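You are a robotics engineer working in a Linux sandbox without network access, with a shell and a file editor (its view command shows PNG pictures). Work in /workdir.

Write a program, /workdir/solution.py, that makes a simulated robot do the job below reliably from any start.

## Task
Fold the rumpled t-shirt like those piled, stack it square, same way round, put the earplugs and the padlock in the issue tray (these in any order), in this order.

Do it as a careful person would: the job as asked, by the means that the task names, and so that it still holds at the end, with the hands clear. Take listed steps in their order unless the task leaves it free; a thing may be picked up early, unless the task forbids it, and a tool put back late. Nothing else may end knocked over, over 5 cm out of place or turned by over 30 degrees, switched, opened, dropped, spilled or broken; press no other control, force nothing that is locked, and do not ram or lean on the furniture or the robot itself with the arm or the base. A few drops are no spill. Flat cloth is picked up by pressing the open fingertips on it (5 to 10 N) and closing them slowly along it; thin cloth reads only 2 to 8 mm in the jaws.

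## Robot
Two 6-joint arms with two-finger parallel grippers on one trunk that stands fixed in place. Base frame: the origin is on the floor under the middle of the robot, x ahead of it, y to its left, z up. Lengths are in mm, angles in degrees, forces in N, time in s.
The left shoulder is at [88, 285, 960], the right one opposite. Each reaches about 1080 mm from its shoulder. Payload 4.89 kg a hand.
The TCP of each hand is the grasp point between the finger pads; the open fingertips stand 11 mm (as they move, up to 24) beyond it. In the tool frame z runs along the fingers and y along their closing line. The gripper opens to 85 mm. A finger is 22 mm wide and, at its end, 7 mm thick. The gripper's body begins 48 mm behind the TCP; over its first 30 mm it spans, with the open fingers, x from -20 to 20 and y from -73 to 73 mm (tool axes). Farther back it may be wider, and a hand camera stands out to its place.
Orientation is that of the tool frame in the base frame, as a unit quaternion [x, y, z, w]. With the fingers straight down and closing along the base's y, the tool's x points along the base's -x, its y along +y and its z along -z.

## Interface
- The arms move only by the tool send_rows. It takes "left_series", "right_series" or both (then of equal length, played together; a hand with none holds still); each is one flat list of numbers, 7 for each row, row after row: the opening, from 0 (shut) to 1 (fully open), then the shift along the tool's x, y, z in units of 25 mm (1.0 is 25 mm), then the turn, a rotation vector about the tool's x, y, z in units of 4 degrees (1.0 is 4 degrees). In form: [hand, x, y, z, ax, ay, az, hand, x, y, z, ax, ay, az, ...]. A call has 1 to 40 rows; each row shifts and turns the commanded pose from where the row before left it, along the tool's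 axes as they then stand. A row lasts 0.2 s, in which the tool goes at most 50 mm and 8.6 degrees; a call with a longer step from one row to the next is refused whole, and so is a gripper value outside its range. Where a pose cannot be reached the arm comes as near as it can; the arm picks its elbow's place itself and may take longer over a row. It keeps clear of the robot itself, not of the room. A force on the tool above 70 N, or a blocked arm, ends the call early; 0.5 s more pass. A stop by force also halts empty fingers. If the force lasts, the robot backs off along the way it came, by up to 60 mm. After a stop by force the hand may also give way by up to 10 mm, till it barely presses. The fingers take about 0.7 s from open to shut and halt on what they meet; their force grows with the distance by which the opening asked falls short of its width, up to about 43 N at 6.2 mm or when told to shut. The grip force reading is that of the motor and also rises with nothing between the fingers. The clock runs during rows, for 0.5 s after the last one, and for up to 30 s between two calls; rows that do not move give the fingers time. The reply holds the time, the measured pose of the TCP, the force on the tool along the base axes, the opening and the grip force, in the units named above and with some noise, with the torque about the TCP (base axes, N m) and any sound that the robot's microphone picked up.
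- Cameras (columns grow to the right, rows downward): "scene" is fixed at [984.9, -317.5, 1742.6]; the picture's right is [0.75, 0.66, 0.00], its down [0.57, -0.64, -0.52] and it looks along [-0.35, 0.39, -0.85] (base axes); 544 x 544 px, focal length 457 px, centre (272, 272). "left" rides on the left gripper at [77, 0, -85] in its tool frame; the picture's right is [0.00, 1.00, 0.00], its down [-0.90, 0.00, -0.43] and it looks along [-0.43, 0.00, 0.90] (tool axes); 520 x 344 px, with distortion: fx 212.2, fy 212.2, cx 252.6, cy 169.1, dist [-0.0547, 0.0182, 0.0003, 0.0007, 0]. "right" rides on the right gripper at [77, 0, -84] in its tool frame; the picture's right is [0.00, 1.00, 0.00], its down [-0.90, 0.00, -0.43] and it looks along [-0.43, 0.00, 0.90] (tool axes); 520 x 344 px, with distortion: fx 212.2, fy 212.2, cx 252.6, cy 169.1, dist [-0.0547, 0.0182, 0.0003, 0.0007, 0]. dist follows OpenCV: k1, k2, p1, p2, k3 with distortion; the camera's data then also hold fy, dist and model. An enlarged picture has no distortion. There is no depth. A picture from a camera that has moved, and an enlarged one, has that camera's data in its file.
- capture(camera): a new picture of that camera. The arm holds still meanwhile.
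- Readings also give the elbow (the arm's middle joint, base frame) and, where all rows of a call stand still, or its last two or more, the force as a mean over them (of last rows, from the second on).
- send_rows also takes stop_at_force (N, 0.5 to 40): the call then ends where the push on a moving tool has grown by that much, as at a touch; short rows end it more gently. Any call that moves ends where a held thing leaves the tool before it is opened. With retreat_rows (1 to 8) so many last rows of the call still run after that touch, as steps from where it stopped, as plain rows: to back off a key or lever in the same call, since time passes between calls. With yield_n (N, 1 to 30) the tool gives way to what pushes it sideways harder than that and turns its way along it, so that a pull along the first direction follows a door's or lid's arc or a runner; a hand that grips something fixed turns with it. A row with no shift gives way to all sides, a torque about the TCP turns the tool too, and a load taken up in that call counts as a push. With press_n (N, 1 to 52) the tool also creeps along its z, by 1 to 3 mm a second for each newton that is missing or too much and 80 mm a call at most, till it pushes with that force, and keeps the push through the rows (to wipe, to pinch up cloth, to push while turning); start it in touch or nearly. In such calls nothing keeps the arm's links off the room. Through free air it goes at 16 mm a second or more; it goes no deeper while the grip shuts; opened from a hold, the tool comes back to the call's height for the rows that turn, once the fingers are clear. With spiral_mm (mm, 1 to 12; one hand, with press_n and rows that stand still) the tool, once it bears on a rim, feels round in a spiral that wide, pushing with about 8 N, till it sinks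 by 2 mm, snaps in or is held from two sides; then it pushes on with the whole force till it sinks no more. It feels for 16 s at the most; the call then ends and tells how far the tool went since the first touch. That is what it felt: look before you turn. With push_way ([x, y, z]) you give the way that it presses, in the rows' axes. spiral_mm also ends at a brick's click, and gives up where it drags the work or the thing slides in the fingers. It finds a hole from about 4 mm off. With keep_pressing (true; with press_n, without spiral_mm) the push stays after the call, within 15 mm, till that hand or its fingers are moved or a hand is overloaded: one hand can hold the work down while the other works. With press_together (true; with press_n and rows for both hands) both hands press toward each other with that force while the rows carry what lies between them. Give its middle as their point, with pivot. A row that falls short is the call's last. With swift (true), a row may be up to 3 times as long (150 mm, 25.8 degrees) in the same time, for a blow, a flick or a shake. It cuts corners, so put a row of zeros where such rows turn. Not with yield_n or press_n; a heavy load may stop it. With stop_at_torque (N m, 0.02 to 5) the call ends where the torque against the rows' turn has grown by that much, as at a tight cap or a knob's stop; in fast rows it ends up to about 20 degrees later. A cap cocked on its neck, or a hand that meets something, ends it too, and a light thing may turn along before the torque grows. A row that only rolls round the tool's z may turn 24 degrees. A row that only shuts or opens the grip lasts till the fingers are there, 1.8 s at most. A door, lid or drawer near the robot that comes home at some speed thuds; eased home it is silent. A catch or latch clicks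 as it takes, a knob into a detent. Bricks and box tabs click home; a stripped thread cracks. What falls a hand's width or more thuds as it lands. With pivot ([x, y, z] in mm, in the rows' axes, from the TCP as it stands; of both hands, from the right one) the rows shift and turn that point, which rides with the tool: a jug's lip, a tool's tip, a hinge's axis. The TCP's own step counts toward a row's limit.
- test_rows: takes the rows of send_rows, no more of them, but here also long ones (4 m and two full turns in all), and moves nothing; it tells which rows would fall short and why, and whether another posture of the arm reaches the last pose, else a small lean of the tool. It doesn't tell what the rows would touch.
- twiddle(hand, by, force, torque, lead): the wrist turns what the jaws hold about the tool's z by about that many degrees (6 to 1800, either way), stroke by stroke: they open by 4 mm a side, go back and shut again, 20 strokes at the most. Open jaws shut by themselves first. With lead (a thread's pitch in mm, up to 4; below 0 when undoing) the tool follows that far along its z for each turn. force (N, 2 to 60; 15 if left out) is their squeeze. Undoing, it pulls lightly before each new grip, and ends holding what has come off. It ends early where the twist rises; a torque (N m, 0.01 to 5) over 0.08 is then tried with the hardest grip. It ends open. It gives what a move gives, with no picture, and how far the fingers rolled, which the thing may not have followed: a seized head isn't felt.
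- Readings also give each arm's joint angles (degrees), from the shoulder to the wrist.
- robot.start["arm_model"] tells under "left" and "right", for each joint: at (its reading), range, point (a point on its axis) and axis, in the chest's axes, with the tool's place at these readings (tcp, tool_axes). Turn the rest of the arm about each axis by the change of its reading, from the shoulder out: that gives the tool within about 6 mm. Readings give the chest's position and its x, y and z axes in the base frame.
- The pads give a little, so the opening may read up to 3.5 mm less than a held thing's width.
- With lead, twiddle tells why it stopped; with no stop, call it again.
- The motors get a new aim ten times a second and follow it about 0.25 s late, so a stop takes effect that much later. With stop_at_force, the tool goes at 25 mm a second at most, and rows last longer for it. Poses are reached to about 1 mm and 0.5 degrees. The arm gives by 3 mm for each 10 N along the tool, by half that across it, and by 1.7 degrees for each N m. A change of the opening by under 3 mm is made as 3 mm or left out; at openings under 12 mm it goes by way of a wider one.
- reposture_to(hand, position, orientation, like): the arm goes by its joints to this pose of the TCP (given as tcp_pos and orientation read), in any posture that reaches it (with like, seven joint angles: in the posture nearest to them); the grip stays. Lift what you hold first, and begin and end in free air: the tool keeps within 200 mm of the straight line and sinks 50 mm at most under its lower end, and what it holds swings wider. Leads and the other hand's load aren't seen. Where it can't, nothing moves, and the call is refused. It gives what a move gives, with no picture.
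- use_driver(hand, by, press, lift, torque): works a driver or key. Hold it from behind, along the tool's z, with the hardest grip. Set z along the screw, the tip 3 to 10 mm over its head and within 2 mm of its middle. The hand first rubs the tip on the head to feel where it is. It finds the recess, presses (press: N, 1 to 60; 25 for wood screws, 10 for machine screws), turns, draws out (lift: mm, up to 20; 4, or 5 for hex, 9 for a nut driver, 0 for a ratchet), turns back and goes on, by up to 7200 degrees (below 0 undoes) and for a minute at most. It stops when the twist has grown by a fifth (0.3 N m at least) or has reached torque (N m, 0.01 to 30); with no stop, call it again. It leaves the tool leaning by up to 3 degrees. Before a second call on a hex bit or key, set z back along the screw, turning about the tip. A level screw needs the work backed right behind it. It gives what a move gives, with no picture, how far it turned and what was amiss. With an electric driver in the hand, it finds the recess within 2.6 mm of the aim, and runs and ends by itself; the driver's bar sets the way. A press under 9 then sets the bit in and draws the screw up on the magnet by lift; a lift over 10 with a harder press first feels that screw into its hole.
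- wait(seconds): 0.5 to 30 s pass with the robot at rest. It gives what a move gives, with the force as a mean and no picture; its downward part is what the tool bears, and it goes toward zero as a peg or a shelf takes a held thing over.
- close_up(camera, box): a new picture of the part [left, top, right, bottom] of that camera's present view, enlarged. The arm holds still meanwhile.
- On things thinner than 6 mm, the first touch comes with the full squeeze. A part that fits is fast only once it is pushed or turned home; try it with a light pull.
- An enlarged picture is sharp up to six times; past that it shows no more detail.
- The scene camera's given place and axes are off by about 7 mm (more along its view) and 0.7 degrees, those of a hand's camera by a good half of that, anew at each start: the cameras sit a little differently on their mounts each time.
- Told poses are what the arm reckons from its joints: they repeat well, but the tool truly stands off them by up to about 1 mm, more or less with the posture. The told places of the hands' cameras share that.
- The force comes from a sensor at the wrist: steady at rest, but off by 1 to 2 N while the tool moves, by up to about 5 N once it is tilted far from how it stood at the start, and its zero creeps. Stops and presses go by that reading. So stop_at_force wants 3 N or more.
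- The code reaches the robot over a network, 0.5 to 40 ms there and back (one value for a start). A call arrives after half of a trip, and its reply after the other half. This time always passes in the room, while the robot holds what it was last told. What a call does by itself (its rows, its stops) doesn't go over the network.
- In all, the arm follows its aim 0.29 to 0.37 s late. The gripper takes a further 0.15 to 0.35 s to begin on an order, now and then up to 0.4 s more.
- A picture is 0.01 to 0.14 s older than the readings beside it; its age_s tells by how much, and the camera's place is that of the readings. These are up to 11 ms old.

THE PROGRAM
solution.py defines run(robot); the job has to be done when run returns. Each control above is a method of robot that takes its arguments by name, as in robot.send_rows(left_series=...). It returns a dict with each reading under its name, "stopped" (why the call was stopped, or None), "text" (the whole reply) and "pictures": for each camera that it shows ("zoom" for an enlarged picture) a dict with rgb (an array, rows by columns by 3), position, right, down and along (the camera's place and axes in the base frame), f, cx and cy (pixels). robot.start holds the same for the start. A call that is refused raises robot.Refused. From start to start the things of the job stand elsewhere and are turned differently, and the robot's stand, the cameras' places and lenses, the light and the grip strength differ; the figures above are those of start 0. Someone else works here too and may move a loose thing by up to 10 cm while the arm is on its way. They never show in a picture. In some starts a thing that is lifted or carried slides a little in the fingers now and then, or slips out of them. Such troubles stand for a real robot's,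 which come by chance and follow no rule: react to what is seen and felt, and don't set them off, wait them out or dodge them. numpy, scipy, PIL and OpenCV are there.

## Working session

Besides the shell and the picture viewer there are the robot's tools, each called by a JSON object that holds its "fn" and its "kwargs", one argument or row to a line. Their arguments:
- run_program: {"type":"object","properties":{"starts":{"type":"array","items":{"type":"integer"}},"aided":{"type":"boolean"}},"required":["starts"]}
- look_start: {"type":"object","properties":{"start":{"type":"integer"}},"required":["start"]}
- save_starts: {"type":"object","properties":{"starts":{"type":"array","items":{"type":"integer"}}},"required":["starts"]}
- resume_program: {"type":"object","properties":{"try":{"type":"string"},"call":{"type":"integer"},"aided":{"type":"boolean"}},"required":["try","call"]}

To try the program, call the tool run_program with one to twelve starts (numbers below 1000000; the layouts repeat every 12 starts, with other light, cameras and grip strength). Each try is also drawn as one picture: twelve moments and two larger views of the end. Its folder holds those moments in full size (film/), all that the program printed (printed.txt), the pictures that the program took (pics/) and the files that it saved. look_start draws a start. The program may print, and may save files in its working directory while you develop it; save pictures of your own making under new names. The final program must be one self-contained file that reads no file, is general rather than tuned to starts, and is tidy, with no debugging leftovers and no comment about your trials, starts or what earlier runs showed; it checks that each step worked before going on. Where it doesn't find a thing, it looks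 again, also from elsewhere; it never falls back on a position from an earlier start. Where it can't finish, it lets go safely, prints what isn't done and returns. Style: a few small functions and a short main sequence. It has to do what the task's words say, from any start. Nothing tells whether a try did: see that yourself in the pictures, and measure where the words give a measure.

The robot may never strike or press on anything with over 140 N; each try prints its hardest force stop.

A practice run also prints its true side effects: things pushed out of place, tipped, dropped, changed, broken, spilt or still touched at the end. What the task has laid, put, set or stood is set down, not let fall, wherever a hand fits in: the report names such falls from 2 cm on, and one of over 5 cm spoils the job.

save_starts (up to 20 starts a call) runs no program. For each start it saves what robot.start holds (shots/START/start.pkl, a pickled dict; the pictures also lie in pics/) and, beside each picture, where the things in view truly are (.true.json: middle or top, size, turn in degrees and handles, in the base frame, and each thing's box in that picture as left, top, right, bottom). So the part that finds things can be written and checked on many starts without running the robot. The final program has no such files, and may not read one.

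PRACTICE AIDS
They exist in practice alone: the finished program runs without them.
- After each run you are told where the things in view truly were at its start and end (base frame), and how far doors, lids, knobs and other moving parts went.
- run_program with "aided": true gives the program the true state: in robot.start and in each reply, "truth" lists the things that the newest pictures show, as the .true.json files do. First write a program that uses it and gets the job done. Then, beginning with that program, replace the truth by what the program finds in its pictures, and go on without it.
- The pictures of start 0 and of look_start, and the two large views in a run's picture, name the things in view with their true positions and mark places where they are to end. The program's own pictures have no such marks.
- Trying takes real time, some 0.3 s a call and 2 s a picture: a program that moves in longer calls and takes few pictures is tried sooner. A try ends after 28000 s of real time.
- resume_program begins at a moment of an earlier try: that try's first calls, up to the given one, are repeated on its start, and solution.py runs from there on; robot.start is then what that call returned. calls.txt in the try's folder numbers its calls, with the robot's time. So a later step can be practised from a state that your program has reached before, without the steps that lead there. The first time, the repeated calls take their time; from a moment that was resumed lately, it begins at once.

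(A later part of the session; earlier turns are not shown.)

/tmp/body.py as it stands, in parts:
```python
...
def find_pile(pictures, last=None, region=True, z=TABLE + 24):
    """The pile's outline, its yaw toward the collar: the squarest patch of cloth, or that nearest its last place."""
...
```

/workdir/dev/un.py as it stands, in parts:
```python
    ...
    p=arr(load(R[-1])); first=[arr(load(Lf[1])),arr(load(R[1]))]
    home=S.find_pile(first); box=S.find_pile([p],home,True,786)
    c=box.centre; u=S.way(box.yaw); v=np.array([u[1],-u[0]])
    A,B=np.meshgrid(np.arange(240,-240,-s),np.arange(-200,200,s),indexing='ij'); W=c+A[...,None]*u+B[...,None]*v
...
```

```bash
cd /workdir && sed -n 1,420p solution.py
```

```text
"""Fold a rumpled t-shirt, stack it on the pile, and put the earplugs and the padlock in the tray.

The shirt is spread face up. Each fold is made by lifting it along the fold line, so that what lies beyond that line
ends underneath and the collar stays on top. The pile is slid up to the folded shirt, takes it, and is slid back.
Lengths are in mm and angles in degrees, in the base frame.
"""
import re
from contextlib import suppress
from typing import NamedTuple

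import cv2
import numpy as np
from scipy import ndimage
from scipy.spatial.transform import Rotation as Rot

HANDS = ("left", "right")
SIDES = {"left": 1, "right": -1}
TABLE = 740.0  # height of the table top
TABLE_LENGTH = 1400
TIP = 22  # from the TCP to the tips of the shut fingers
DOWN = Rot.from_quat([0, 1, 0, 0])


class Failed(Exception):
    """A step could not be done."""


def expect(what, value, low, high):
    if not low <= value <= high:
        raise Failed(f"{what} is {value:.0f} mm, not {low:.0f} to {high:.0f}")


# ---------------------------------------------------------------- geometry

def vec(*parts):
    return np.hstack(parts).astype(float)


def size(v):
    return float(np.linalg.norm(v))


def way(degrees):
    return vec(np.cos(np.radians(degrees)), np.sin(np.radians(degrees)))


def angle(v):
    return float(np.degrees(np.arctan2(v[1], v[0])))


def wrap(degrees, period=180):
    return (degrees + period / 2) % period - period / 2


class Box(NamedTuple):
    """A rectangle on the table; its length lies along yaw."""
    centre: np.ndarray
    yaw: float
    length: float
    width: float

    def at(self, along, across=0.0):
        return self.centre + along * way(self.yaw) + across * way(self.yaw + 90)

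    def corners(self):
        return np.array([self.at(a * self.length / 2, b * self.width / 2) for a in (-1, 1) for b in (-1, 1)])

    def local(self, points):
        return (points - self.centre) @ np.array([way(self.yaw), way(self.yaw + 90)]).T


def tilting(tilt, toward):
    return Rot.from_rotvec(np.radians(np.array(tilt))[..., None] * vec(way(toward - 90), 0))


def aim(yaw=0.0, tilt=0.0, toward=None):
    """Fingers down and closing across yaw, their tips tilted toward a direction."""
    return tilting(tilt, yaw if toward is None else toward) * Rot.from_euler("z", yaw, degrees=True) * DOWN


def arm_root(hand):
    return vec(60, 420 if hand == "left" else -420, 960)


def heading(hand, point):
    return angle(point[:2] - arm_root(hand)[:2])


def leaned(hand, point, turn, toward=None):
    """The turn, tilted just as far as the arm needs to reach the point."""
    turns = tilting(np.arange(86.0), heading(hand, point) if toward is None else toward) * turn
    fingers = turns.apply([0, 0, 1])
    wrist = point - 242 * fingers - arm_root(hand)
    swing = np.arctan2(wrist[:, 1], wrist[:, 0])
    swing += np.sign(arm_root(hand)[1]) * np.arcsin(134 / np.hypot(wrist[:, 0], wrist[:, 1]))
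    normal = np.stack([-np.sin(swing), np.cos(swing), 0 * swing], 1)
    link = np.cross(fingers, normal)
    wrist -= 100 * link / np.linalg.norm(link, axis=1, keepdims=True)
    stretch = np.sqrt((wrist ** 2).sum(1) - (wrist * normal).sum(1) ** 2)
    return turns[int(np.argmin(np.maximum(stretch, 795)))]


# ---------------------------------------------------------------- seeing

CELL = 2
GRID = np.stack(np.meshgrid(np.arange(440, 1400, CELL), np.arange(-900, 960, CELL), indexing="ij"), -1).astype(float)
X, Y = GRID[..., 0], GRID[..., 1]


def balanced(rgb):
    """The colours without the camera's cast: what is nearly grey becomes grey."""
    rgb = rgb.astype(np.float32) + 1
    red, blue = rgb[..., 0], rgb[..., 2]
    greys = rgb[(red < 1.3 * blue) & (blue < 1.8 * red) & (red > 40) & (rgb.max(2) < 245)]
    return rgb / np.median(greys / greys.mean(1, keepdims=True), axis=0) if len(greys) > 500 else rgb


def top_view(picture, z):
    """The picture laid onto the level plane at height z; zero where it does not see."""
    rays = np.dstack([GRID, np.full_like(X, z)]) - picture["position"]
    depth = np.maximum(rays @ picture["along"], 1)
    x, y = rays @ picture["right"] / depth, rays @ picture["down"] / depth
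    if picture.get("dist") is not None:
        k1, k2, p1, p2, k3 = picture["dist"]
        r2 = np.minimum(x * x + y * y, 4)
        k = 1 + k1 * r2 + k2 * r2 ** 2 + k3 * r2 ** 3
        x, y = x * k + 2 * p1 * x * y + p2 * (r2 + 2 * x * x), y * k + p1 * (r2 + 2 * y * y) + 2 * p2 * x * y
    column = picture["cx"] - 0.5 + picture["f"] * x
    row = picture["cy"] - 0.5 + picture.get("fy", picture["f"]) * y
    return cv2.remap(balanced(picture["rgb"]), column.astype(np.float32), row.astype(np.float32), cv2.INTER_LINEAR)


def mosaic(pictures, z):
    """One top view in which each place is taken from the camera nearest to it."""
    views = np.array([top_view(p, z) for p in pictures], np.float32)
    nearest = np.argmin([abs(Y - p["position"][1]) for p in pictures], axis=0)
    return cv2.GaussianBlur(np.take_along_axis(views, nearest[None, ..., None], 0)[0], (0, 0), 0.8)


def coloured(view, colour):
    red, green, blue = np.moveaxis(view, 2, 0)
    if colour == "blue":
        return (blue - red > 0.3 * blue + 4) & (blue - green > 0.15 * blue)
    low, high, least = {"red": (-0.4, 0.19, 0.16), "orange": (0.2, 0.52, 0.42), "yellow": (0.6, 1.15, 0.3)}[colour]
    warmth = red - blue
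    return (warmth > least * red + 6) & (green - blue > low * warmth) & (green - blue < high * warmth)


def blobs(mask, least):
    """The patches of the mask that cover at least so many mm2, largest first."""
    labels, _ = ndimage.label(ndimage.binary_opening(mask, iterations=2))
    areas = np.bincount(labels.ravel())[1:] * CELL ** 2
    return [ndimage.binary_fill_holes(labels == i + 1) for i in np.argsort(-areas) if areas[i] >= least]


def box_of(mask, near=0.0):
    """The least rectangle round the mask, with the yaw of its longer side taken close to near."""
    centre, (a, b), yaw = cv2.minAreaRect(GRID[mask].astype(np.float32))
    return Box(vec(centre), near + wrap(yaw + 90 * (b > a) - near), max(a, b) + CELL, min(a, b) + CELL)


def spanning(mask, box):
    """The box, its two ends moved to those of the mask."""
    low, high = np.percentile(box.local(GRID[mask])[:, 0], (0.3, 99.7))
    return box._replace(centre=box.at((low + high) / 2), length=high - low + 2 * CELL)


def strip_of(mask):
    """The rectangle of folded cloth that lies lengthwise to the left, judged by its long sides."""
    columns = np.flatnonzero(mask.any(0) & (Y[0] > Y[mask].min() + 40) & (Y[0] < Y[mask].max() - 70))
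    near, far = np.array([X[mask[:, j], j][[0, -1]] for j in columns]).T
    slope, middle = np.polyfit(Y[0, columns], (near + far) / 2, 1)
    return spanning(mask, Box(vec(middle, 0), angle((slope, 1)), 0, np.median(far - near) + CELL))


def long_axis(mask):
    """The mask's middle and the direction, to the left, in which it is longest."""
    axis = np.linalg.eigh(np.cov(GRID[mask].T))[1][:, 1]
    return Box(GRID[mask].mean(0), angle(axis) % 180, 0, 0)


def step_strength(pictures, axis, region):
    """For each place along an axis, how clear a straight step between greys crosses the region there."""
    view = mosaic(pictures, TABLE)
    grey = (view.min(2) > 0) & (view.max(2) < 1.45 * view.min(2))
    region = region & ndimage.binary_erosion(grey, iterations=8)
    slope = ndimage.gaussian_filter(np.gradient(np.log(view + 10), axis=axis), (1 + 4 * axis, 5 - 4 * axis, 0))
    strength = (np.sqrt(np.linalg.norm(slope, axis=2)) * region).sum(1 - axis) / np.maximum(region.sum(1 - axis), 60)
    return np.maximum(strength - ndimage.percentile_filter(strength, 35, 25), 0)


def find_table(pictures, scene, pile):
    """The x of the table's front edge and the y of its right end, which lie just beyond the pile."""
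    xs, ys, (near, right) = X[:, 0], Y[0], pile.corners().min(0)
    roughly = ndimage.maximum_filter(step_strength([scene], 0, abs(Y) < 550), 21)
    front = xs[np.argmax(step_strength(pictures, 0, abs(Y) < 550) * roughly * (xs < near))]
    steps = ndimage.gaussian_filter1d(np.sqrt(step_strength(pictures, 1, (X > front + 10) & (X < front + 330))), 3)
    apart = TABLE_LENGTH // CELL
    return float(front), float(ys[np.argmax((steps[:-apart] + steps[apart:]) * (abs(ys[:-apart] - right + 100) < 70))])


def find_pile(pictures, last=None, region=True, z=TABLE + 24):
    """The pile's outline, its yaw toward the collar: the squarest patch of cloth, or that nearest its last place."""
    patches = blobs(coloured(mosaic(pictures, z), "orange") & region, 60000)
    boxes = [box_of(patch, last.yaw if last else 0) for patch in patches]
    fills = [patch.sum() * CELL ** 2 / (box.length * box.width) for patch, box in zip(patches, boxes)]
    boxes = [(size(box.centre - last.centre) if last else -fill, box) for box, fill in zip(boxes, fills) if fill > 0.78]
    return min(boxes, key=lambda pair: pair[0])[1] if boxes else None


def find_cloth(pictures, region, z):
    return next(iter(blobs(coloured(mosaic(pictures, z), "orange") & region, 30000)), None)


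def find_tray(pictures):
    patches = blobs(coloured(mosaic(pictures, TABLE + 30), "blue") & (X < 1200), 12000)
    return next((box for box in map(box_of, patches) if 170 < box.length < 250 and 120 < box.width < 200), None)


def find_item(pictures, colour, region):
    """The outline of the thing of that colour, its length toward the padlock's shackle."""
    view = mosaic(pictures, TABLE + 20)
    for cloth in blobs(coloured(view, "orange"), 20000):
        region = region & ~cloth
    patches = blobs(ndimage.binary_closing(coloured(view, colour), iterations=2) & region, 500)
    box = next((box for box in map(box_of, patches) if box.length < 90 and box.width > 17), None)
    if box is None or colour != "red":
        return box
    grey = np.log(mosaic(pictures, TABLE + 11).mean(2) + 10)
    bare = (view.min(2) > 0) & ~ndimage.binary_dilation(view[..., 0] > 1.4 * view[..., 2], iterations=3)
    busy = np.hypot(*np.gradient(grey)) * bare

    def shackle(turn):
        along, across = np.moveaxis(box._replace(yaw=box.yaw + turn).local(GRID), 2, 0)
        return np.percentile(busy[(along > 26) & (along < 54) & (abs(across) < 17)], 60)

    return box._replace(yaw=box.yaw + max((0, 90, 180, 270), key=shackle))


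def print_end(pictures, mask):
    """The x at which the dark print on the spread shirt's chest ends; zero where none shows."""
    red = np.log(mosaic(pictures, TABLE + 4)[..., 0] + 10)
    chest = ndimage.binary_erosion(mask, iterations=4) & (abs(Y[mask].max() - 180 - Y) < 90)
    ink = (ndimage.grey_closing(red, 9) - red) * chest
    x, y = GRID.reshape(-1, 2)[ndimage.uniform_filter(np.maximum(ink - 0.15, 0), (66, 26)).argmax()]
    letters = X[(ink > 0.27) & (abs(X - x) < 80) & (abs(Y - y) < 36)]
    return np.percentile(letters, 99) if len(letters) > 20 else 0


def ends(mask, point, direction):
    """The two ends of the longest stretch of a line that lies in the mask."""
    steps = np.arange(-900.0, 900.0)
    cells = (point + steps[:, None] * direction - GRID[0, 0]) / CELL
    labels, count = ndimage.label(ndimage.binary_closing(ndimage.map_coordinates(mask, cells.T, order=0), np.ones(25)))
    if not count:
        raise Failed("the shirt is not where it was laid")
    steps = steps[labels == 1 + np.argmax(np.bincount(labels)[1:])]
    return point + steps[0] * direction, point + steps[-1] * direction


def far_edge(mask, low, high):
    """A point on the mask's far edge between two y, and the edge's direction to the left."""
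    points = np.array([(X[mask[:, j], j].max() + 1, Y[0, j])
                       for j in np.flatnonzero(mask.any(0)) if low < Y[0, j] < high])
    if len(points) < 60:
        raise Failed("the shirt shows no straight edge")
    dx, dy, x, y = cv2.fitLine(points.astype(np.float32), cv2.DIST_WELSCH, 5, 0.01, 0.01).ravel()
    return vec(x, y), vec(dx, dy) * np.sign(dy)


# ---------------------------------------------------------------- moving

class Pose(NamedTuple):
    """What is left out stays as it is."""
    point: np.ndarray = None
    turn: Rot = None
    opening: float = None


def between(a, b, share):
    turn = a.turn * Rot.from_rotvec((a.turn.inv() * b.turn).as_rotvec() * share)
    return Pose(a.point + (b.point - a.point) * share, turn, a.opening + (b.opening - a.opening) * share)


def resampled(paths, step):
    """The hands' paths cut into rows of at most step mm, in time with each other."""
    rows = {hand: path[:1] for hand, path in paths.items()}
    for leg in zip(*(zip(path, path[1:]) for path in paths.values())):
        count = max(max(size(b.point - a.point) / step, np.degrees((a.turn.inv() * b.turn).magnitude()) / 8.4, 1)
                    for a, b in leg)
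        count = int(np.ceil(count - 1e-6))
        for hand, (a, b) in zip(paths, leg):
            rows[hand] += [between(a, b, i / count) for i in range(1, count + 1)]
    return rows


def smoothed(path, span):
    path = path[:1] * (span - 1) + path + path[-1:] * (span - 1)
    windows = (zip(*path[i:i + span]) for i in range(len(path) - span + 1))
    return [Pose(np.mean(points, 0), Rot.concatenate(turns).mean(), openings[-1])
            for points, turns, openings in windows]


class Arms:
    """Moves the hands through poses in the base frame."""

    def __init__(self, robot):
        self.robot, self.reply = robot, robot.start
        self.pose = {hand: Pose(opening=min(1.0, self.width(hand) / 85)) for hand in HANDS}
        self.wanted = {}  # each hand's turn before it was leaned for reach
        self.pictures = []  # those of the last look
        self.sync(HANDS)

    def width(self, hand):
        return self.reply[hand + "_gripper_width"]

    def at(self, hand):
        return self.pose[hand].point

    def tip(self, hand):
        return self.at(hand) + self.pose[hand].turn.apply([0, 0, TIP])

    def sync(self, hands):
        for hand in hands:
            self.wanted[hand] = Rot.from_quat(self.reply[hand + "_orientation"])
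            self.pose[hand] = Pose(vec(self.reply[hand + "_tcp_pos"]), self.wanted[hand], self.pose[hand].opening)

    def play(self, paths, **options):
        """Sends the poses as rows; tells whether a touch that was asked for ended them."""
        carrying = any(not any(pose.opening for pose in [self.pose[hand], *path]) for hand, path in paths.items())
        for first in range(0, max(map(len, paths.values())), 40):
            series = {}
            for hand, path in paths.items():
                rows = []
                for pose in path[first:first + 40]:
                    back = self.pose[hand].turn.inv()
                    rows += [pose.opening, *back.apply(pose.point - self.at(hand)) / 25,
                             *(back * pose.turn).as_rotvec(degrees=True) / 4]
                    self.pose[hand] = pose
                series[hand + "_series"] = [float(number) for number in rows]
            try:
                self.reply = self.robot.send_rows(**series, **options)
            except self.robot.Refused as refusal:
                self.sync(paths)
                raise Failed(refusal) from refusal
            stopped = self.reply["stopped"]
            short = max(size(self.at(hand) - self.reply[hand + "_tcp_pos"]) for hand in paths) > 18
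            if stopped or short or "press_n" in options:
                self.sync(paths)
            if stopped and "left the tool" in stopped and not carrying:
                done = first + int(re.search(r"row (\d+)", stopped)[1]) - 1
                rest = resampled({hand: [self.pose[hand]] + path[done:] for hand, path in paths.items()}, 49)
                return self.play(rest, **options)  # the fingers only came off something they rested on
            if stopped and "stop_at_force" in options:
                return True
            if stopped or (short and "press_n" not in options):
                raise Failed(stopped or "a pose is out of reach")
        return False

    def go(self, step=48, smooth=1, tips=False, **options):
        """Takes left= and right=, a pose or a list of them, of the TCP or the fingertips; step is the mm to a row."""
        paths, offset = {}, vec(0, 0, TIP * tips)
        for hand in [hand for hand in HANDS if hand in options]:
            goals = options.pop(hand)
            path = [Pose(self.tip(hand) if tips else self.at(hand), self.wanted[hand], self.pose[hand].opening)]
            for goal in goals if isinstance(goals, list) else [goals]:
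                path.append(Pose(*(old if new is None else new for old, new in zip(path[-1], goal))))
            paths[hand], self.wanted[hand] = path, path[-1].turn
        for hand, path in resampled(paths, step).items():
            rows = [row._replace(turn=leaned(hand, row.point + offset, row.turn)) for row in smoothed(path, smooth)[1:]]
            paths[hand] = [self.pose[hand]] + [row._replace(point=row.point - row.turn.apply(offset)) for row in rows]
        return self.play({hand: path[1:] for hand, path in resampled(paths, 49).items()}, **options)

    def shift(self, step=48, **options):
        """Like go, but left= and right= are shifts from where the hands are."""
        return self.go(step, **{key: Pose(self.at(key) + value) if key in HANDS else value
                                for key, value in options.items()})

    def lower(self, hand, z, force=4):
        """Lowers the hand to z; tells whether it touched something on the way."""
        return self.go(5, stop_at_force=force, **{hand: Pose(vec(self.at(hand)[:2], z))})

    def release(self, hands=HANDS, opening=0.4, rise=70):
        self.go(**{hand: Pose(opening=opening) for hand in hands})
        self.shift(25, **{hand: vec(0, 0, rise) for hand in hands})

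    def capture(self, hand):
        return self.robot.capture(camera=hand)["pictures"][hand]

    def look(self, left=330, right=-330):
        """Pictures of the table from above, taken at these y."""
        places = {"left": left, "right": right}
        clear = {hand: np.maximum(self.at(hand), (0, least, TABLE + 150)) for hand, least in zip(HANDS, (-150, -900))}
        self.go(**{hand: [Pose(clear[hand]), Pose(vec(690, y, TABLE + 515), aim(0, 5), 1)]
                   for hand, y in places.items()})
        self.sync(HANDS)
        self.pictures = [self.capture(hand) for hand in HANDS]
        return self.pictures

    def search(self, find, what, left=330, right=-330):
        """Looks, from other places too, until find gives something."""
        for aside in (0, 120, -120):
            found = find(self.look(left + aside, right + aside))
            if found is not None:
                return found
        raise Failed(f"{what} cannot be seen")

    def pinch(self, spots, opening=0.5, slide=(0, 0), above=24, again=3, least=1.7, inward=0, tries=2):
        """Presses the open fingertips on the cloth and shuts them; spots gives each hand a place, a yaw and a tilt."""
        turns = {hand: leaned(hand, vec(place, TABLE + above + TIP), aim(yaw, tilt), yaw)
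                 for hand, (place, yaw, tilt) in spots.items()}
        self.go(tips=True, **{hand: [Pose(vec(place, TABLE + z), turns[hand], opening) for z in (110, above)]
                              for hand, (place, *_) in spots.items()})
        for hand in spots:
            self.lower(hand, TABLE + 8)
        shares = [(1 / 3, opening), (2 / 3, opening), (1, opening)] * bool(np.any(slide)) + [(1, 0)]
        self.play({hand: [Pose(self.at(hand) + share * vec(slide, 0), self.pose[hand].turn, wide)
                          for share, wide in shares] for hand in spots}, press_n=7)
        for _ in range(again):  # fingers that halted early on the cloth shut fully the next time
            slack = [hand for hand in spots if self.reply[hand + "_gripper_force"] < 13]
```

```bash
cd /workdir && sed -n 420,900p solution.py
```

```text
            slack = [hand for hand in spots if self.reply[hand + "_gripper_force"] < 13]
            if slack:
                self.play({hand: [self.pose[hand]._replace(opening=wide) for wide in (0.12, 0)] for hand in slack})
        thin = {hand: (self.tip(hand)[:2] - SIDES[hand] * inward * way(yaw), yaw, tilt)
                for hand, (_, yaw, tilt) in spots.items() if self.width(hand) < least}
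        if thin and tries:  # the fingers missed the lower layers
            self.release(thin, opening + 0.15, 20)
            self.pinch(thin, opening + 0.15, above=above, again=again, least=least, inward=inward, tries=tries - 1)
        self.check_hold(spots)

    def drag(self, places, shift, top, force):
        """Presses the open fingertips on what lies at that height and draws it along."""
        self.go(**{hand: [Pose(vec(place, top + 120), aim(), 1), Pose(vec(place, top + 35))]
                   for hand, place in places.items()})
        if not all(self.lower(hand, top - 10) for hand in places):
            raise Failed("there is nothing under the fingers")
        count = int(size(shift) / 16) + 1
        self.play({hand: [self.pose[hand]._replace(point=self.at(hand) + vec(shift, 0) * max(i, 0) / count)
                          for i in range(-2, count + 1)] for hand in places}, press_n=force)

    def check_hold(self, hands=HANDS, least=1.0):
        for hand in hands:
            if self.width(hand) < least:
                raise Failed(f"the {hand} hand holds nothing")

    def stretch(self, most=44):
        """Pulls the cloth between the hands taut, each hand going so far at most; returns its length."""
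        out = self.at("left") - self.at("right")
        out /= size(out)
        self.shift(4, left=most * out, right=-most * out, stop_at_force=4)
        self.check_hold()
        return size(self.at("left") - self.at("right"))


# ---------------------------------------------------------------- the rigid things

ITEMS = {"earplugs": "yellow", "padlock": "red"}
PILE_HEIGHT = 39
SIDE_GRIP = 28  # from the pile's middle toward its lower end


def tried(times, step, bench, *arguments):
    """Does the step again where it fails, letting go in between."""
    for left in reversed(range(times)):
        try:
            return step(bench, *arguments)
        except Failed as trouble:
            let_go(bench)
            if not left:
                raise
            print(f"Trying again: {trouble}")


def let_go(bench):
    """Sets what the hands hold down on the table, opens them and lifts them clear."""
    arms = bench.arms
    holding = [hand for hand in HANDS if not arms.pose[hand].opening and arms.width(hand) > 1]
    with suppress(Failed):
        if any(arms.at(hand)[0] < bench.front or arms.at(hand)[2] > TABLE + 160 for hand in holding):
            inward = vec(max(0, bench.front + 200 - min(arms.at(hand)[0] for hand in holding)), 0)
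            arms.go(30, **{hand: [Pose(vec(arms.at(hand)[:2] + inward, z))
                                  for z in (max(arms.at(hand)[2], TABLE + 90), TABLE + 90)] for hand in holding})
        for hand in holding:
            arms.lower(hand, TABLE + 30)
    arms.go(**{hand: Pose(opening=min(1, max(arms.pose[hand].opening, arms.width(hand) / 85 + 0.2, 0.4)))
               for hand in HANDS})
    arms.go(25, **{hand: Pose(vec(arms.at(hand)[:2], max(arms.at(hand)[2], TABLE + 120))) for hand in HANDS})


class Bench:
    """The table, where the pile and the tray belong, and where the work is done."""

    def __init__(self, arms):
        self.arms = arms
        self.pile = self.pile_home = arms.search(find_pile, "the pile")
        self.front, self.end = find_table(arms.look(), arms.robot.start["pictures"]["scene"], self.pile)
        self.tray = self.tray_home = arms.search(find_tray, "the tray", 470)
        self.hem = float(np.clip(self.end + 520, -190, -160))  # y at which the shirt's hem is first laid
        self.folded = None  # outline of the shirt once both sides are folded in
        self.stacked = False
        self.top = (X > self.front - 10) & (X < 1300) & (Y > self.end - 130) & (Y < self.end + TABLE_LENGTH + 30)

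    def see_tray(self):
        self.tray = self.arms.search(find_tray, "the tray", np.clip(self.tray.centre[1], 10, 560))
        return self.tray

    def item(self, name):
        return self.arms.search(lambda pictures: find_item(pictures, ITEMS[name], self.top), "the " + name)

    def see_pile(self, region=True):
        y, z = min(self.pile.centre[1], -60), TABLE + (50 if self.stacked else 24)
        self.pile = self.arms.search(lambda pictures: find_pile(pictures, self.pile, region & self.top, z),
                                     "the pile", 380, y)
        return self.pile

    def shirt(self, z=TABLE + 4, left=380, right=-160):
        """The mask of the cloth on the table that is not the pile."""
        along, across = np.moveaxis(abs(self.pile.local(GRID)), 2, 0)
        free = (along > self.pile.length / 2 + 20) | (across > self.pile.width / 2 + 14)
        free &= self.top & (X > self.front + 4)
        return self.arms.search(lambda pictures: find_cloth(pictures, free, z), "the shirt", left, right)


def slide_tray(bench, goal, near=18):
    """Takes the tray by its left wall, each time at another place, and slides it to the goal."""
    arms = bench.arms
    for along in (0, 45, -45, 0):
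        tray = bench.see_tray()
        if size(tray.centre - goal.centre) < near and abs(tray.yaw - goal.yaw) < near / 2:
            return tray
        wall = min(tray.width, bench.tray_home.width) / 2 - 5
        arms.go(left=[Pose(vec(tray.at(along, wall), TABLE + z), aim(tray.yaw), 0.45) for z in (150, 68)])
        if not arms.lower("left", TABLE + 37):
            arms.go(left=Pose(opening=0))
            arms.go(28, 3, left=Pose(vec(goal.at(along, wall), TABLE + 38), aim(goal.yaw)))
            bench.tray = goal
        arms.release(["left"], 0.35)
    raise Failed("the tray does not go to its place")


def move_item(bench, name, goal, yaw, floor=TABLE):
    """Carries the item low along the table's front edge, past the pile, and sets it down lengthwise along yaw."""
    arms, item = bench.arms, bench.item(name)
    for height in (190, 130, 130, 130):
        turn = 60 + wrap(item.yaw - 60)
        arms.go(right=Pose(vec(item.centre, TABLE + height), aim(turn), 0.75))
        seen = find_item([arms.capture("right")], ITEMS[name], bench.top)
        settled = (seen is not None and height < 190
                   and size(seen.centre - item.centre) < 8 and abs(wrap(seen.yaw - item.yaw)) < 15)
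        item = seen or bench.item(name)
        if settled:
            break
    turn += wrap(item.yaw - turn)
    for opening in (0.75, 0.57):
        arms.go(right=Pose(vec(item.centre, TABLE + 90), aim(turn), opening))
        if not arms.lower("right", TABLE + 27, 6):
            break
    else:
        raise Failed(f"the fingers met something at the {name}")
    arms.go(right=Pose(opening=0))
    arms.check_hold(["right"], 15)
    lane = bench.front + 46
    route = [(item.centre, turn), ((lane, item.centre[1]), turn), ((lane, goal[1]), yaw), (goal, yaw)]
    arms.go(36, 2, right=[Pose(vec(place, TABLE + 72), aim(facing)) for place, facing in route])
    arms.check_hold(["right"], 15)
    arms.lower("right", floor + 26)
    arms.release(["right"], arms.width("right") / 85 + 0.18)


def park_items(bench):
    """Sets the items by the front edge at the right, clear of the shirt and of the pile's ways."""
    names = sorted(ITEMS, key=lambda name: bench.item(name).centre[1])
    for name, y in zip(names, (0, 74)):
        goal = vec(bench.front + 38, max(bench.end + 44, -555) + y)
        for near in (21, 45, 45, 45):
            item = bench.item(name)
            if size(item.centre - goal) <= near and abs(wrap(item.yaw, 90)) <= near:
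                break
            tried(4, move_item, bench, name, goal, 0)
        else:
            raise Failed(f"the {name} did not stay out of the way")


def drag_pile(bench, goal):
    """Presses on the pile and drags it, without turning it, until its middle is at the goal."""
    arms = bench.arms
    for _ in range(3):
        pile = bench.see_pile()
        shift = goal - pile.centre
        if size(shift) < 18:
            return
        arms.drag({"right": pile.at(min(-30, 930 - pile.centre[0]))}, shift, TABLE + PILE_HEIGHT, 10)
        bench.pile = pile._replace(centre=goal)
    raise Failed("the pile does not follow")


def turn_pile(bench, goal, force, tilt=0):
    """Holds the pile between the hands by its long sides and slides it to the goal, a Box."""
    arms, pile, half = bench.arms, bench.pile, bench.pile_home.width / 2

    def beside(box, hand, across, z=33):
        # ducking keeps the left wrist from under the right arm
        ducking = (22 + tilt / 2) * max(0, way(box.yaw)[1]) ** 2 * (hand == "left")
        point = vec(box.at(-SIDE_GRIP, SIDES[hand] * across), TABLE + z)
        turn = tilting(ducking, -90) * aim(box.yaw - 90, tilt, box.yaw - 90 * SIDES[hand])
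        return Pose(point, leaned(hand, point, turn), 0.3)

    arms.go(**{hand: [beside(pile, hand, half + 45, z) for z in (150, 90)] for hand in HANDS})
    if arms.go(5, stop_at_force=5, **{hand: beside(pile, hand, half + 45) for hand in HANDS}):
        raise Failed("the fingers met something beside the pile")
    arms.go(20, **{hand: beside(pile, hand, half + 15) for hand in HANDS})
    arms.play({hand: [arms.pose[hand]] * 12 for hand in HANDS}, press_n=force, press_together=True)
    held = size(arms.at("left") - arms.at("right")) / 2
    if abs(held - half - 5) > 20:
        raise Failed("the pile is not between the hands")
    start = (arms.at("left") + arms.at("right"))[:2] / 2 + SIDE_GRIP * way(pile.yaw)
    path = [Box(start + (share, share ** 3) * (goal.centre - start), pile.yaw + share * (goal.yaw - pile.yaw), 0, 0)
            for share in (1 - np.cos(np.linspace(0, np.pi, 35)[1:])) / 2]
    rows = resampled({hand: [arms.pose[hand]] + [beside(box, hand, held) for box in path] for hand in HANDS}, 49)
    arms.play({hand: rows[hand][1:] for hand in HANDS}, press_n=force, press_together=True)
    bench.pile = pile._replace(centre=goal.centre, yaw=goal.yaw)
    arms.go(30, **{hand: [beside(goal, hand, held + out, z) for out, z in ((14, 35), (28, 120))] for hand in HANDS})


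def push_pile(bench, goal):
    """Pushes the pile by its sides, first across and then along, until its middle is at the goal."""
    arms, home = bench.arms, bench.pile_home
    for _ in range(8):
        seen = bench.see_pile()
        pile = seen._replace(centre=seen.at(8))  # the raised fold of the top shirt draws the outline toward it
        along, across = pile.local(goal)
        if abs(across) > 20 or along < -30:
            normal, depth, margin = pile.yaw + np.copysign(90, across), seen.width, seen.width - home.width
            distance = np.clip(abs(across), 60 * (along < -30), 180)
        elif along > 25:
            normal, depth, margin, distance = pile.yaw, seen.length, seen.length - home.length, along
        else:
            return
        slant = np.clip(wrap(angle(goal - pile.centre) - normal, 360), -20, 20)
        toward = way(normal + slant) / np.cos(np.radians(slant))
        start, stroke = pile.centre - (depth / 2 + 34) * toward, (distance + 23 + margin / 2) * toward
        turn = leaned("right", vec(start + stroke, TABLE + 20),
                      leaned("right", vec(start, TABLE + 20), aim(normal, 10)))
        arms.go(right=[Pose(vec(start, TABLE + z), turn, 0.7) for z in (150, 85)])
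        if arms.lower("right", TABLE + 10) and arms.tip("right")[2] < TABLE + 34:  # the fingertips found the bare table
            arms.shift(right=vec(0, 0, 4))
            arms.shift(14, right=vec(stroke, 0))
            arms.shift(right=vec(-15 * toward, 0))
            bench.pile = pile._replace(centre=pile.centre + distance * toward)
    raise Failed("the pile does not go back to its place")


def fill_tray(bench):
    """Brings the tray within the right hand's reach and sets both items in it."""
    if not bench.stacked:
        raise Failed("the shirt lies in the tray's way")
    near = vec(bench.front + 120, max(10, bench.pile.corners()[:, 1].max() + 105))
    slide_tray(bench, bench.tray_home._replace(centre=near, yaw=0), 35)
    for name, along in zip(ITEMS, (45, -45)):
        for _ in range(4):
            tray = bench.see_tray()
            if (abs(tray.local(bench.item(name).centre)) < (tray.length / 2 - 15, tray.width / 2 - 15)).all():
                break
            tried(4, move_item, bench, name, tray.at(along), tray.yaw + 90, TABLE + 4)
        else:
            raise Failed(f"the {name} did not stay in the tray")


# ---------------------------------------------------------------- the shirt

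CLOTH = TABLE + 4  # height of fingertips that rest on the cloth
COLLAR = 415  # y of the collar while the shirt is folded
WIDTH = 264  # between the two long folds, halfway along
TAPER = 1.9  # degrees by which they close toward the hem, so that the upper half hides the lower


def clear_table(bench):
    """Makes room for the spread shirt."""
    park_items(bench)
    if bench.tray.corners()[:, 1].min() < bench.hem + 660:
        slide_tray(bench, bench.tray._replace(centre=vec(bench.tray.centre[0], bench.hem + 755), yaw=0))
    too_far = bench.pile.corners()[:, 1].max() - max(bench.end + 235, bench.hem - 260)
    if too_far > 18:
        drag_pile(bench, bench.pile.centre - vec(0, too_far))


def pick_up(bench):
    """Takes the heap by a shoulder, then by the hem's corner on that side, and lets it hang between the hands."""
    arms = bench.arms
    heap = long_axis(bench.shirt(TABLE + 22, 330, -200))
    arms.pinch({"left": (heap.at(195, -70), heap.yaw, 0)}, 0.55, above=38)
    arms.go(35, left=[Pose(vec(heap.at(196, -84), TABLE + 147)),
                      Pose(vec(heap.at(249, -119), TABLE + 260), aim(heap.yaw))])
    arms.check_hold(["left"])
    corner = heap.at(113, 126)
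    yaw = heading("right", corner)
    arms.go(right=Pose(vec(corner + vec(20, -20), TABLE + 160), aim(yaw)))
    cloth = coloured(mosaic([arms.capture("right")], TABLE + 3), "orange")
    points = GRID[ndimage.binary_opening(cloth, iterations=2) & (np.linalg.norm(GRID - corner, axis=2) < 120)]
    if not len(points):
        raise Failed("the hem's corner cannot be seen")
    corner = points[np.argmax(points @ way(heap.yaw + 50))]
    arms.pinch({"right": (heap._replace(centre=corner).at(-12, -21), yaw, 0)}, 0.45)
    arms.shift(35, right=vec(0, 0, 100))
    line = Box(heap.at(-100, -25), heap.yaw + 10, 0, 0)
    arms.go(40, 6, **{hand: Pose(vec(line.at(258 * side), TABLE + 600), aim(line.yaw - 90, 45))
                      for hand, side in SIDES.items()})
    return arms.stretch(10)


def spread(bench):
    """Lays the shirt face up, collar to the left, its near side hanging over the table's edge."""
    arms, span = bench.arms, pick_up(bench)
    path = [(1000, 590, 60, 0), (1045, 505, 60, 0), (min(940, bench.front + 320), 420, 50, 0),
            (bench.front - 20, 105, 30, 0), (bench.front - 65, 70, 25, 0), (bench.front - 65, -15, 25, 15)]
    arms.go(32, 5, **{hand: [Pose(vec(x, y - slack * SIDES[hand], TABLE + z), aim(0, tilt))
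                             for x, z, tilt, slack in path]
                      for hand, y in zip(HANDS, (bench.hem + span, bench.hem))})
    arms.check_hold()
    arms.release(rise=140)


def pinch_line(bench, mask, point, direction, slide=0):
    """Pinches the cloth at both ends of a line that runs to the left; returns the two places."""
    low, high = ends(mask, point, direction)
    places, shift = {"left": high - 24 * direction, "right": low + 36 * direction}, slide * way(angle(direction) - 90)
    bench.arms.pinch({hand: (place, angle(direction), 0) for hand, place in places.items()},
                     slide=shift, least=2.95, inward=16)
    return {hand: bench.arms.tip(hand)[:2] - shift for hand in HANDS}


def hang_and_lay(bench, mask, point, direction, depth, left=COLLAR):
    """Hangs the shirt from a line along it and draws that line onto the table; what lay beyond ends underneath."""
    arms, places = bench.arms, pinch_line(bench, mask, point, direction)
    ys = {"left": left, "right": left + 20 - size(places["left"] - places["right"])}
    arms.go(35, 6, **{hand: [Pose(arms.at(hand) + vec(0, 0, 60)), Pose(vec(bench.front - 70, y, TABLE + 460), aim(90))]
                      for hand, y in ys.items()})
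    ys["right"] = ys["left"] - arms.stretch()
    path = [(-70, 238), (30, 88), (200, 38), (depth, 14)]
    arms.go(30, 3, True, **{hand: [Pose(vec(bench.front + x, y, TABLE + z)) for x, z in path]
                            for hand, y in ys.items()})
    arms.check_hold()
    arms.release()


def draw_toward_hem(bench, mask, hem, top):
    """Drags the shirt so that what lies rolled under at its top rolls out; first makes room where the pile is near."""
    along = way(angle(top - hem))
    room, pull = Y[mask].min() - bench.pile.corners()[:, 1].max() - 15, 2 * (675 - size(top - hem))
    back = vec(0, min(pull - room, 130) if room < 70 else 0)
    if back.any():
        bench.arms.drag({"left": top - 45 * along, "right": hem + 130 * along + vec(60, 0)}, back, TABLE + 15, 5)
    bench.arms.drag({"left": top + back - 190 * along, "right": hem + back + 75 * along + vec(60, 0)},
                    vec(0, -min(pull, room + back[1])), TABLE + 5, 5)


def unroll_shoulders(bench):
    """While the shoulders lie rolled under, drags the shirt; where that gains too little, hangs it out anew."""
    for stuck, enough in ((0, 645), (600, 645), (630, 630), (600, 630), (600, 600)):
        mask = bench.shirt(right=-230)
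        seam, along = far_edge(mask, Y[mask].min() + 60, Y[mask].max() - 290)
        hem, top = ends(mask, seam + 190 * way(angle(along) + 90), along)
        if size(top - hem) > enough:
            return
        if size(top - hem) < stuck:
            hang_and_lay(bench, mask, seam - vec(18, 0), along, 325, COLLAR - 60)
        else:
            draw_toward_hem(bench, mask, hem, top)
    raise Failed("the shoulders stay rolled under")


def tuck_far_side(bench):
    """Hangs the shirt from its far fold line and lays it again, so that the far side ends underneath."""
    mask = bench.shirt(left=280, right=-230)
    hem, top = Y[mask].min(), Y[mask].max()
    hem_corner, armpit = (X[mask & (Y > y) & (Y < y + 50)].max() for y in (hem + 30, top - 330))
    shoulder = armpit - 156 + 0.7 * (armpit - hem_corner)
    shoulder += np.clip(print_end(bench.arms.pictures, mask) + 37 - shoulder, 0, 50)  # the seam may lie turned under
    low, high = vec(hem_corner - 117, hem + 30), vec(shoulder, top - 30)
    hang_and_lay(bench, mask, low, way(angle(high - low)), 289)


def carry(arms, places, direction, path, **turns):
    """Moves both holds along a path of (mm along the direction, height); left= or right= turns that hand."""
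    arms.go(25, 3, True, **{hand: [Pose(vec(places[hand] + mm * direction, CLOTH + height), turns.get(hand))
                                   for mm, height in path] for hand in HANDS})
    arms.check_hold()


def tuck_near_side(bench):
    """Draws the near side up onto the table and lays its fold line back over it."""
    arms, mask = bench.arms, bench.shirt()
    fold, along = far_edge(mask, Y[mask].min() + 60, Y[mask].max() - 80)
    away = way(angle(along) - 90)
    expect("the cloth beyond the far fold", ((GRID[mask] - fold) @ away).max(), -5, 50)
    middle = fold + ((Y[mask].min() + Y[mask].max()) / 2 - fold[1]) / along[1] * along - WIDTH * away
    places = pinch_line(bench, mask, middle, way(angle(along) + TAPER), 18)
    carry(arms, places, away, [(50, 53), (202, 196)])
    gain = arms.stretch(21) - size(places["left"] - places["right"])
    places = {hand: place + SIDES[hand] * gain / 2 * along for hand, place in places.items()}
    carry(arms, places, away, [(30, 43), (-4, 14), (6, 9)])
    arms.release()


def pinch_across(arms, cloth, along, far_hand, slide=0, least=2.8):
    """Pinches all layers inside both sides of the folded cloth, so far from its middle; returns the two places."""
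    places = {hand: cloth.at(along, (cloth.width / 2 - 30) * (-1 if hand == far_hand else 1)) for hand in HANDS}
    arms.pinch({hand: (places[hand], cloth.yaw - 90 - 20 * SIDES[hand], 15 if hand == far_hand else 35)
                for hand in HANDS}, slide=slide * way(cloth.yaw), above=42, again=1, least=least)
    return places


def tuck_lower_half(bench):
    """Lifts the strip at its cross fold and lays it back over the lower half."""
    arms, mask = bench.arms, bench.shirt(TABLE + 8)
    strip = bench.folded = strip_of(mask)
    expect("the width with both sides folded in", strip.width, 235, 320)
    expect("the shirt's length", strip.length, 590, 730)
    places = pinch_across(arms, strip, strip.length / 2 - 378, "left", 18)
    carry(arms, places, way(strip.yaw), [(50, 53), (105, 105), (280, 105)],
          right=tilting(20, strip.yaw) * arms.pose["right"].turn)
    carry(arms, places, way(strip.yaw), [(63, 105), (10, 45), (-40, 18)])
    arms.release()


def fetch_pile(bench):
    """Brings the pile up to the fold of the shirt, turned the same way."""
    mask = bench.shirt(TABLE + 12, 330, -100)
    packet = bench.folded = spanning(mask, bench.folded)
    expect("the folded shirt's length", packet.length, 325, 420)
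    drag_pile(bench, vec(bench.front + 295, Y[mask].min() - 100 - bench.pile.width / 2))
    goal = bench.pile._replace(centre=packet.at(-packet.length / 2 - 26 - bench.pile.length / 2), yaw=packet.yaw)
    turn_pile(bench, goal._replace(centre=goal.at(0, -6), yaw=goal.yaw - 2.5), 6)  # it runs on a little past the hands
    seen = bench.see_pile(packet.local(GRID)[..., 0] < -packet.length / 2 - 5)
    if size(seen.centre - goal.centre) < 18 and abs(seen.yaw - goal.yaw) < 6:
        bench.pile = goal  # the hands place it more exactly than the camera sees it


def stack(bench):
    """Draws the folded shirt onto the pile, fold first."""
    arms, packet, pile = bench.arms, bench.folded, bench.pile
    places = pinch_across(arms, packet, 18 - packet.length / 2, "right", least=1.7)
    half = size(places["left"] - places["right"]) / 2 + 2
    start = packet._replace(centre=(places["left"] + places["right"]) / 2)
    path = [(start, -10, 58), (pile, pile.length / 2 - 60, 72),
            (pile, 65 - pile.length / 2, 72), (pile, 12 - pile.length / 2, 59)]
    turns = {"left": tilting(20, -90) * arms.pose["left"].turn, "right": aim(packet.yaw - 70, 15)}
    arms.go(18, 3, True, **{hand: [Pose(vec(box.at(along, side * half), CLOTH + height), turns[hand])
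                                   for box, along, height in path] for hand, side in SIDES.items()})
    arms.check_hold()
    arms.release()
    bench.stacked = True


def check_stack(bench):
    """Makes sure that the shirt covers the pile and no more."""
    pile, seen = bench.pile, bench.see_pile()
    bench.pile = pile
    expect("the stack's length", seen.length, pile.length - 25, pile.length + 50)
    expect("the stack's width", seen.width, pile.width - 25, pile.width + 50)


def return_pile(bench):
    """Turns the pile back as near its place as both hands reach and pushes it the rest of the way."""
    home = bench.pile_home._replace(centre=np.maximum(bench.pile_home.centre, (bench.front + 290, -np.inf)))
    if abs(bench.pile.yaw - home.yaw) > 20:
        in_reach = np.minimum(home.at(0, max(0, -250 - home.centre[1])), (965, np.inf))
        turn_pile(bench, home._replace(centre=in_reach), 11, 14)
    (push_pile if bench.stacked else drag_pile)(bench, home.centre)


def return_tray(bench):
    slide_tray(bench, bench.tray_home)


def clear_hands(bench):
    bench.arms.look()


# ---------------------------------------------------------------- the job

def run(robot):
    try:
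        bench = Bench(Arms(robot))
    except Failed as trouble:
        print(f"Nothing is done: {trouble}")
        return
    parts = {"folding and stacking the shirt": (clear_table, spread, unroll_shoulders, tuck_far_side, tuck_near_side,
                                                tuck_lower_half, park_items, fetch_pile, stack, check_stack),
             "putting the pile back": (return_pile,),
             "putting the earplugs and the padlock in the tray": (fill_tray,),
             "putting the tray back": (return_tray,),
             "taking the hands clear": (clear_hands,)}
    for part, steps in parts.items():
        try:
            for step in steps:
                tried(2, step, bench)
        except Failed as trouble:
            print(f"Not done: {part}: {trouble}")
```

```bash
cd /workdir && python3 - <<'E'
s=open('dev/un.py').read()
s=s.replace("home=S.find_pile(first); box=S.find_pile([p],home,True,786)","home=S.find_pile(first); box=S.find_pile([p],home,True,786)\n    if box is None: print(n,'no box'); box=home")
open('dev/un.py','w').write(s)
E
python3 dev/un.py 035 4 - 1.15; cp pics/t.png pics/e035.png; ls runs/035_start188 runs/035_start188/pics | head -150; cat runs/035_start188/printed.txt
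```

```text
180 pile at start [ 928. -360.] 9.5 356 289 | stack at end [ 924. -360.] 8.5 381 300
181 pile at start [ 947. -513.] 0.0 364 292 | stack at end [ 969. -505.] 3.4 390 296
182 pile at start [ 928. -491.] -7.9 364 295 | stack at end [ 925. -492.] -10.1 391 295
183 pile at start [ 917. -394.] 3.2 358 287 | stack at end [ 921. -393.] 4.8 393 291
184 pile at start [ 890. -519.] 11.8 355 287 | stack at end [ 892. -529.] 14.1 387 302
185 pile at start [ 851. -293.] -1.6 361 297 | stack at end [ 851. -276.] 3.6 376 306
186 pile at start [ 971. -400.] -3.4 366 297 | stack at end [ 974. -388.] -3.5 384 292
187 pile at start [ 918. -346.] 4.4 357 289 | stack at end [ 922. -349.] 8.2 376 294
188 no box
188 pile at start [ 888. -376.] -0.8 360 294 | stack at end [ 888. -376.] -0.8 360 294
189 pile at start [ 968. -374.] 7.9 356 286 | stack at end [ 975. -377.] 9.2 372 308
190 pile at start [1062. -279.] 3.2 359 292 | stack at end [1065. -280.] 0.8 405 295
191 pile at start [ 920. -516.] 13.5 362 292 | stack at end [ 918. -522.] 13.6 385 308
runs/035_start188:
calls.txt
film
film.png
pics
printed.txt
solution.py

runs/035_start188/pics:
000_left.json
000_left.png
000_right.json
000_right.png
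000_scene.json
000_scene.png
002_left.json
002_left.png
003_right.json
003_right.png
005_left.json
005_left.png
006_right.json
006_right.png
009_left.json
009_left.png
010_right.json
010_right.png
012_left.json
012_left.png
013_right.json
013_right.png
015_left.json
015_left.png
016_right.json
016_right.png
018_left.json
018_left.png
019_right.json
019_right.png
022_left.json
022_left.png
023_right.json
023_right.png
025_right.json
025_right.png
027_right.json
027_right.png
040_left.json
040_left.png
041_right.json
041_right.png
043_left.json
043_left.png
044_right.json
044_right.png
046_left.json
046_left.png
047_right.json
047_right.png
050_left.json
050_left.png
051_right.json
051_right.png
053_left.json
053_left.png
054_right.json
054_right.png
057_left.json
057_left.png
058_right.json
058_right.png
060_right.json
060_right.png
062_right.json
062_right.png
075_left.json
075_left.png
076_right.json
076_right.png
078_left.json
078_left.png
079_right.json
079_right.png
081_left.json
081_left.png
082_right.json
082_right.png
093_left.json
093_left.png
094_right.json
094_right.png
096_left.json
096_left.png
097_right.json
097_right.png
104_left.json
104_left.png
105_right.json
105_right.png
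108_left.json
108_left.png
109_right.json
109_right.png
111_left.json
111_left.png
112_right.json
112_right.png
119_left.json
119_left.png
120_right.json
120_right.png
122_left.json
122_left.png
123_right.json
123_right.png
125_left.json
125_left.png
126_right.json
126_right.png
134_right.json
134_right.png
148_left.json
148_left.png
149_right.json
149_right.png
157_left.json
157_left.png
158_right.json
158_right.png
172_left.json
172_left.png
173_right.json
173_right.png
188_left.json
188_left.png
189_right.json
189_right.png
197_left.json
197_left.png
198_right.json
198_right.png
200_left.json
200_left.png
201_right.json
201_right.png
216_left.json
216_left.png
217_right.json
217_right.png
231_left.json
Trying again: the earplugs cannot be seen
Trying again: the earplugs cannot be seen
```

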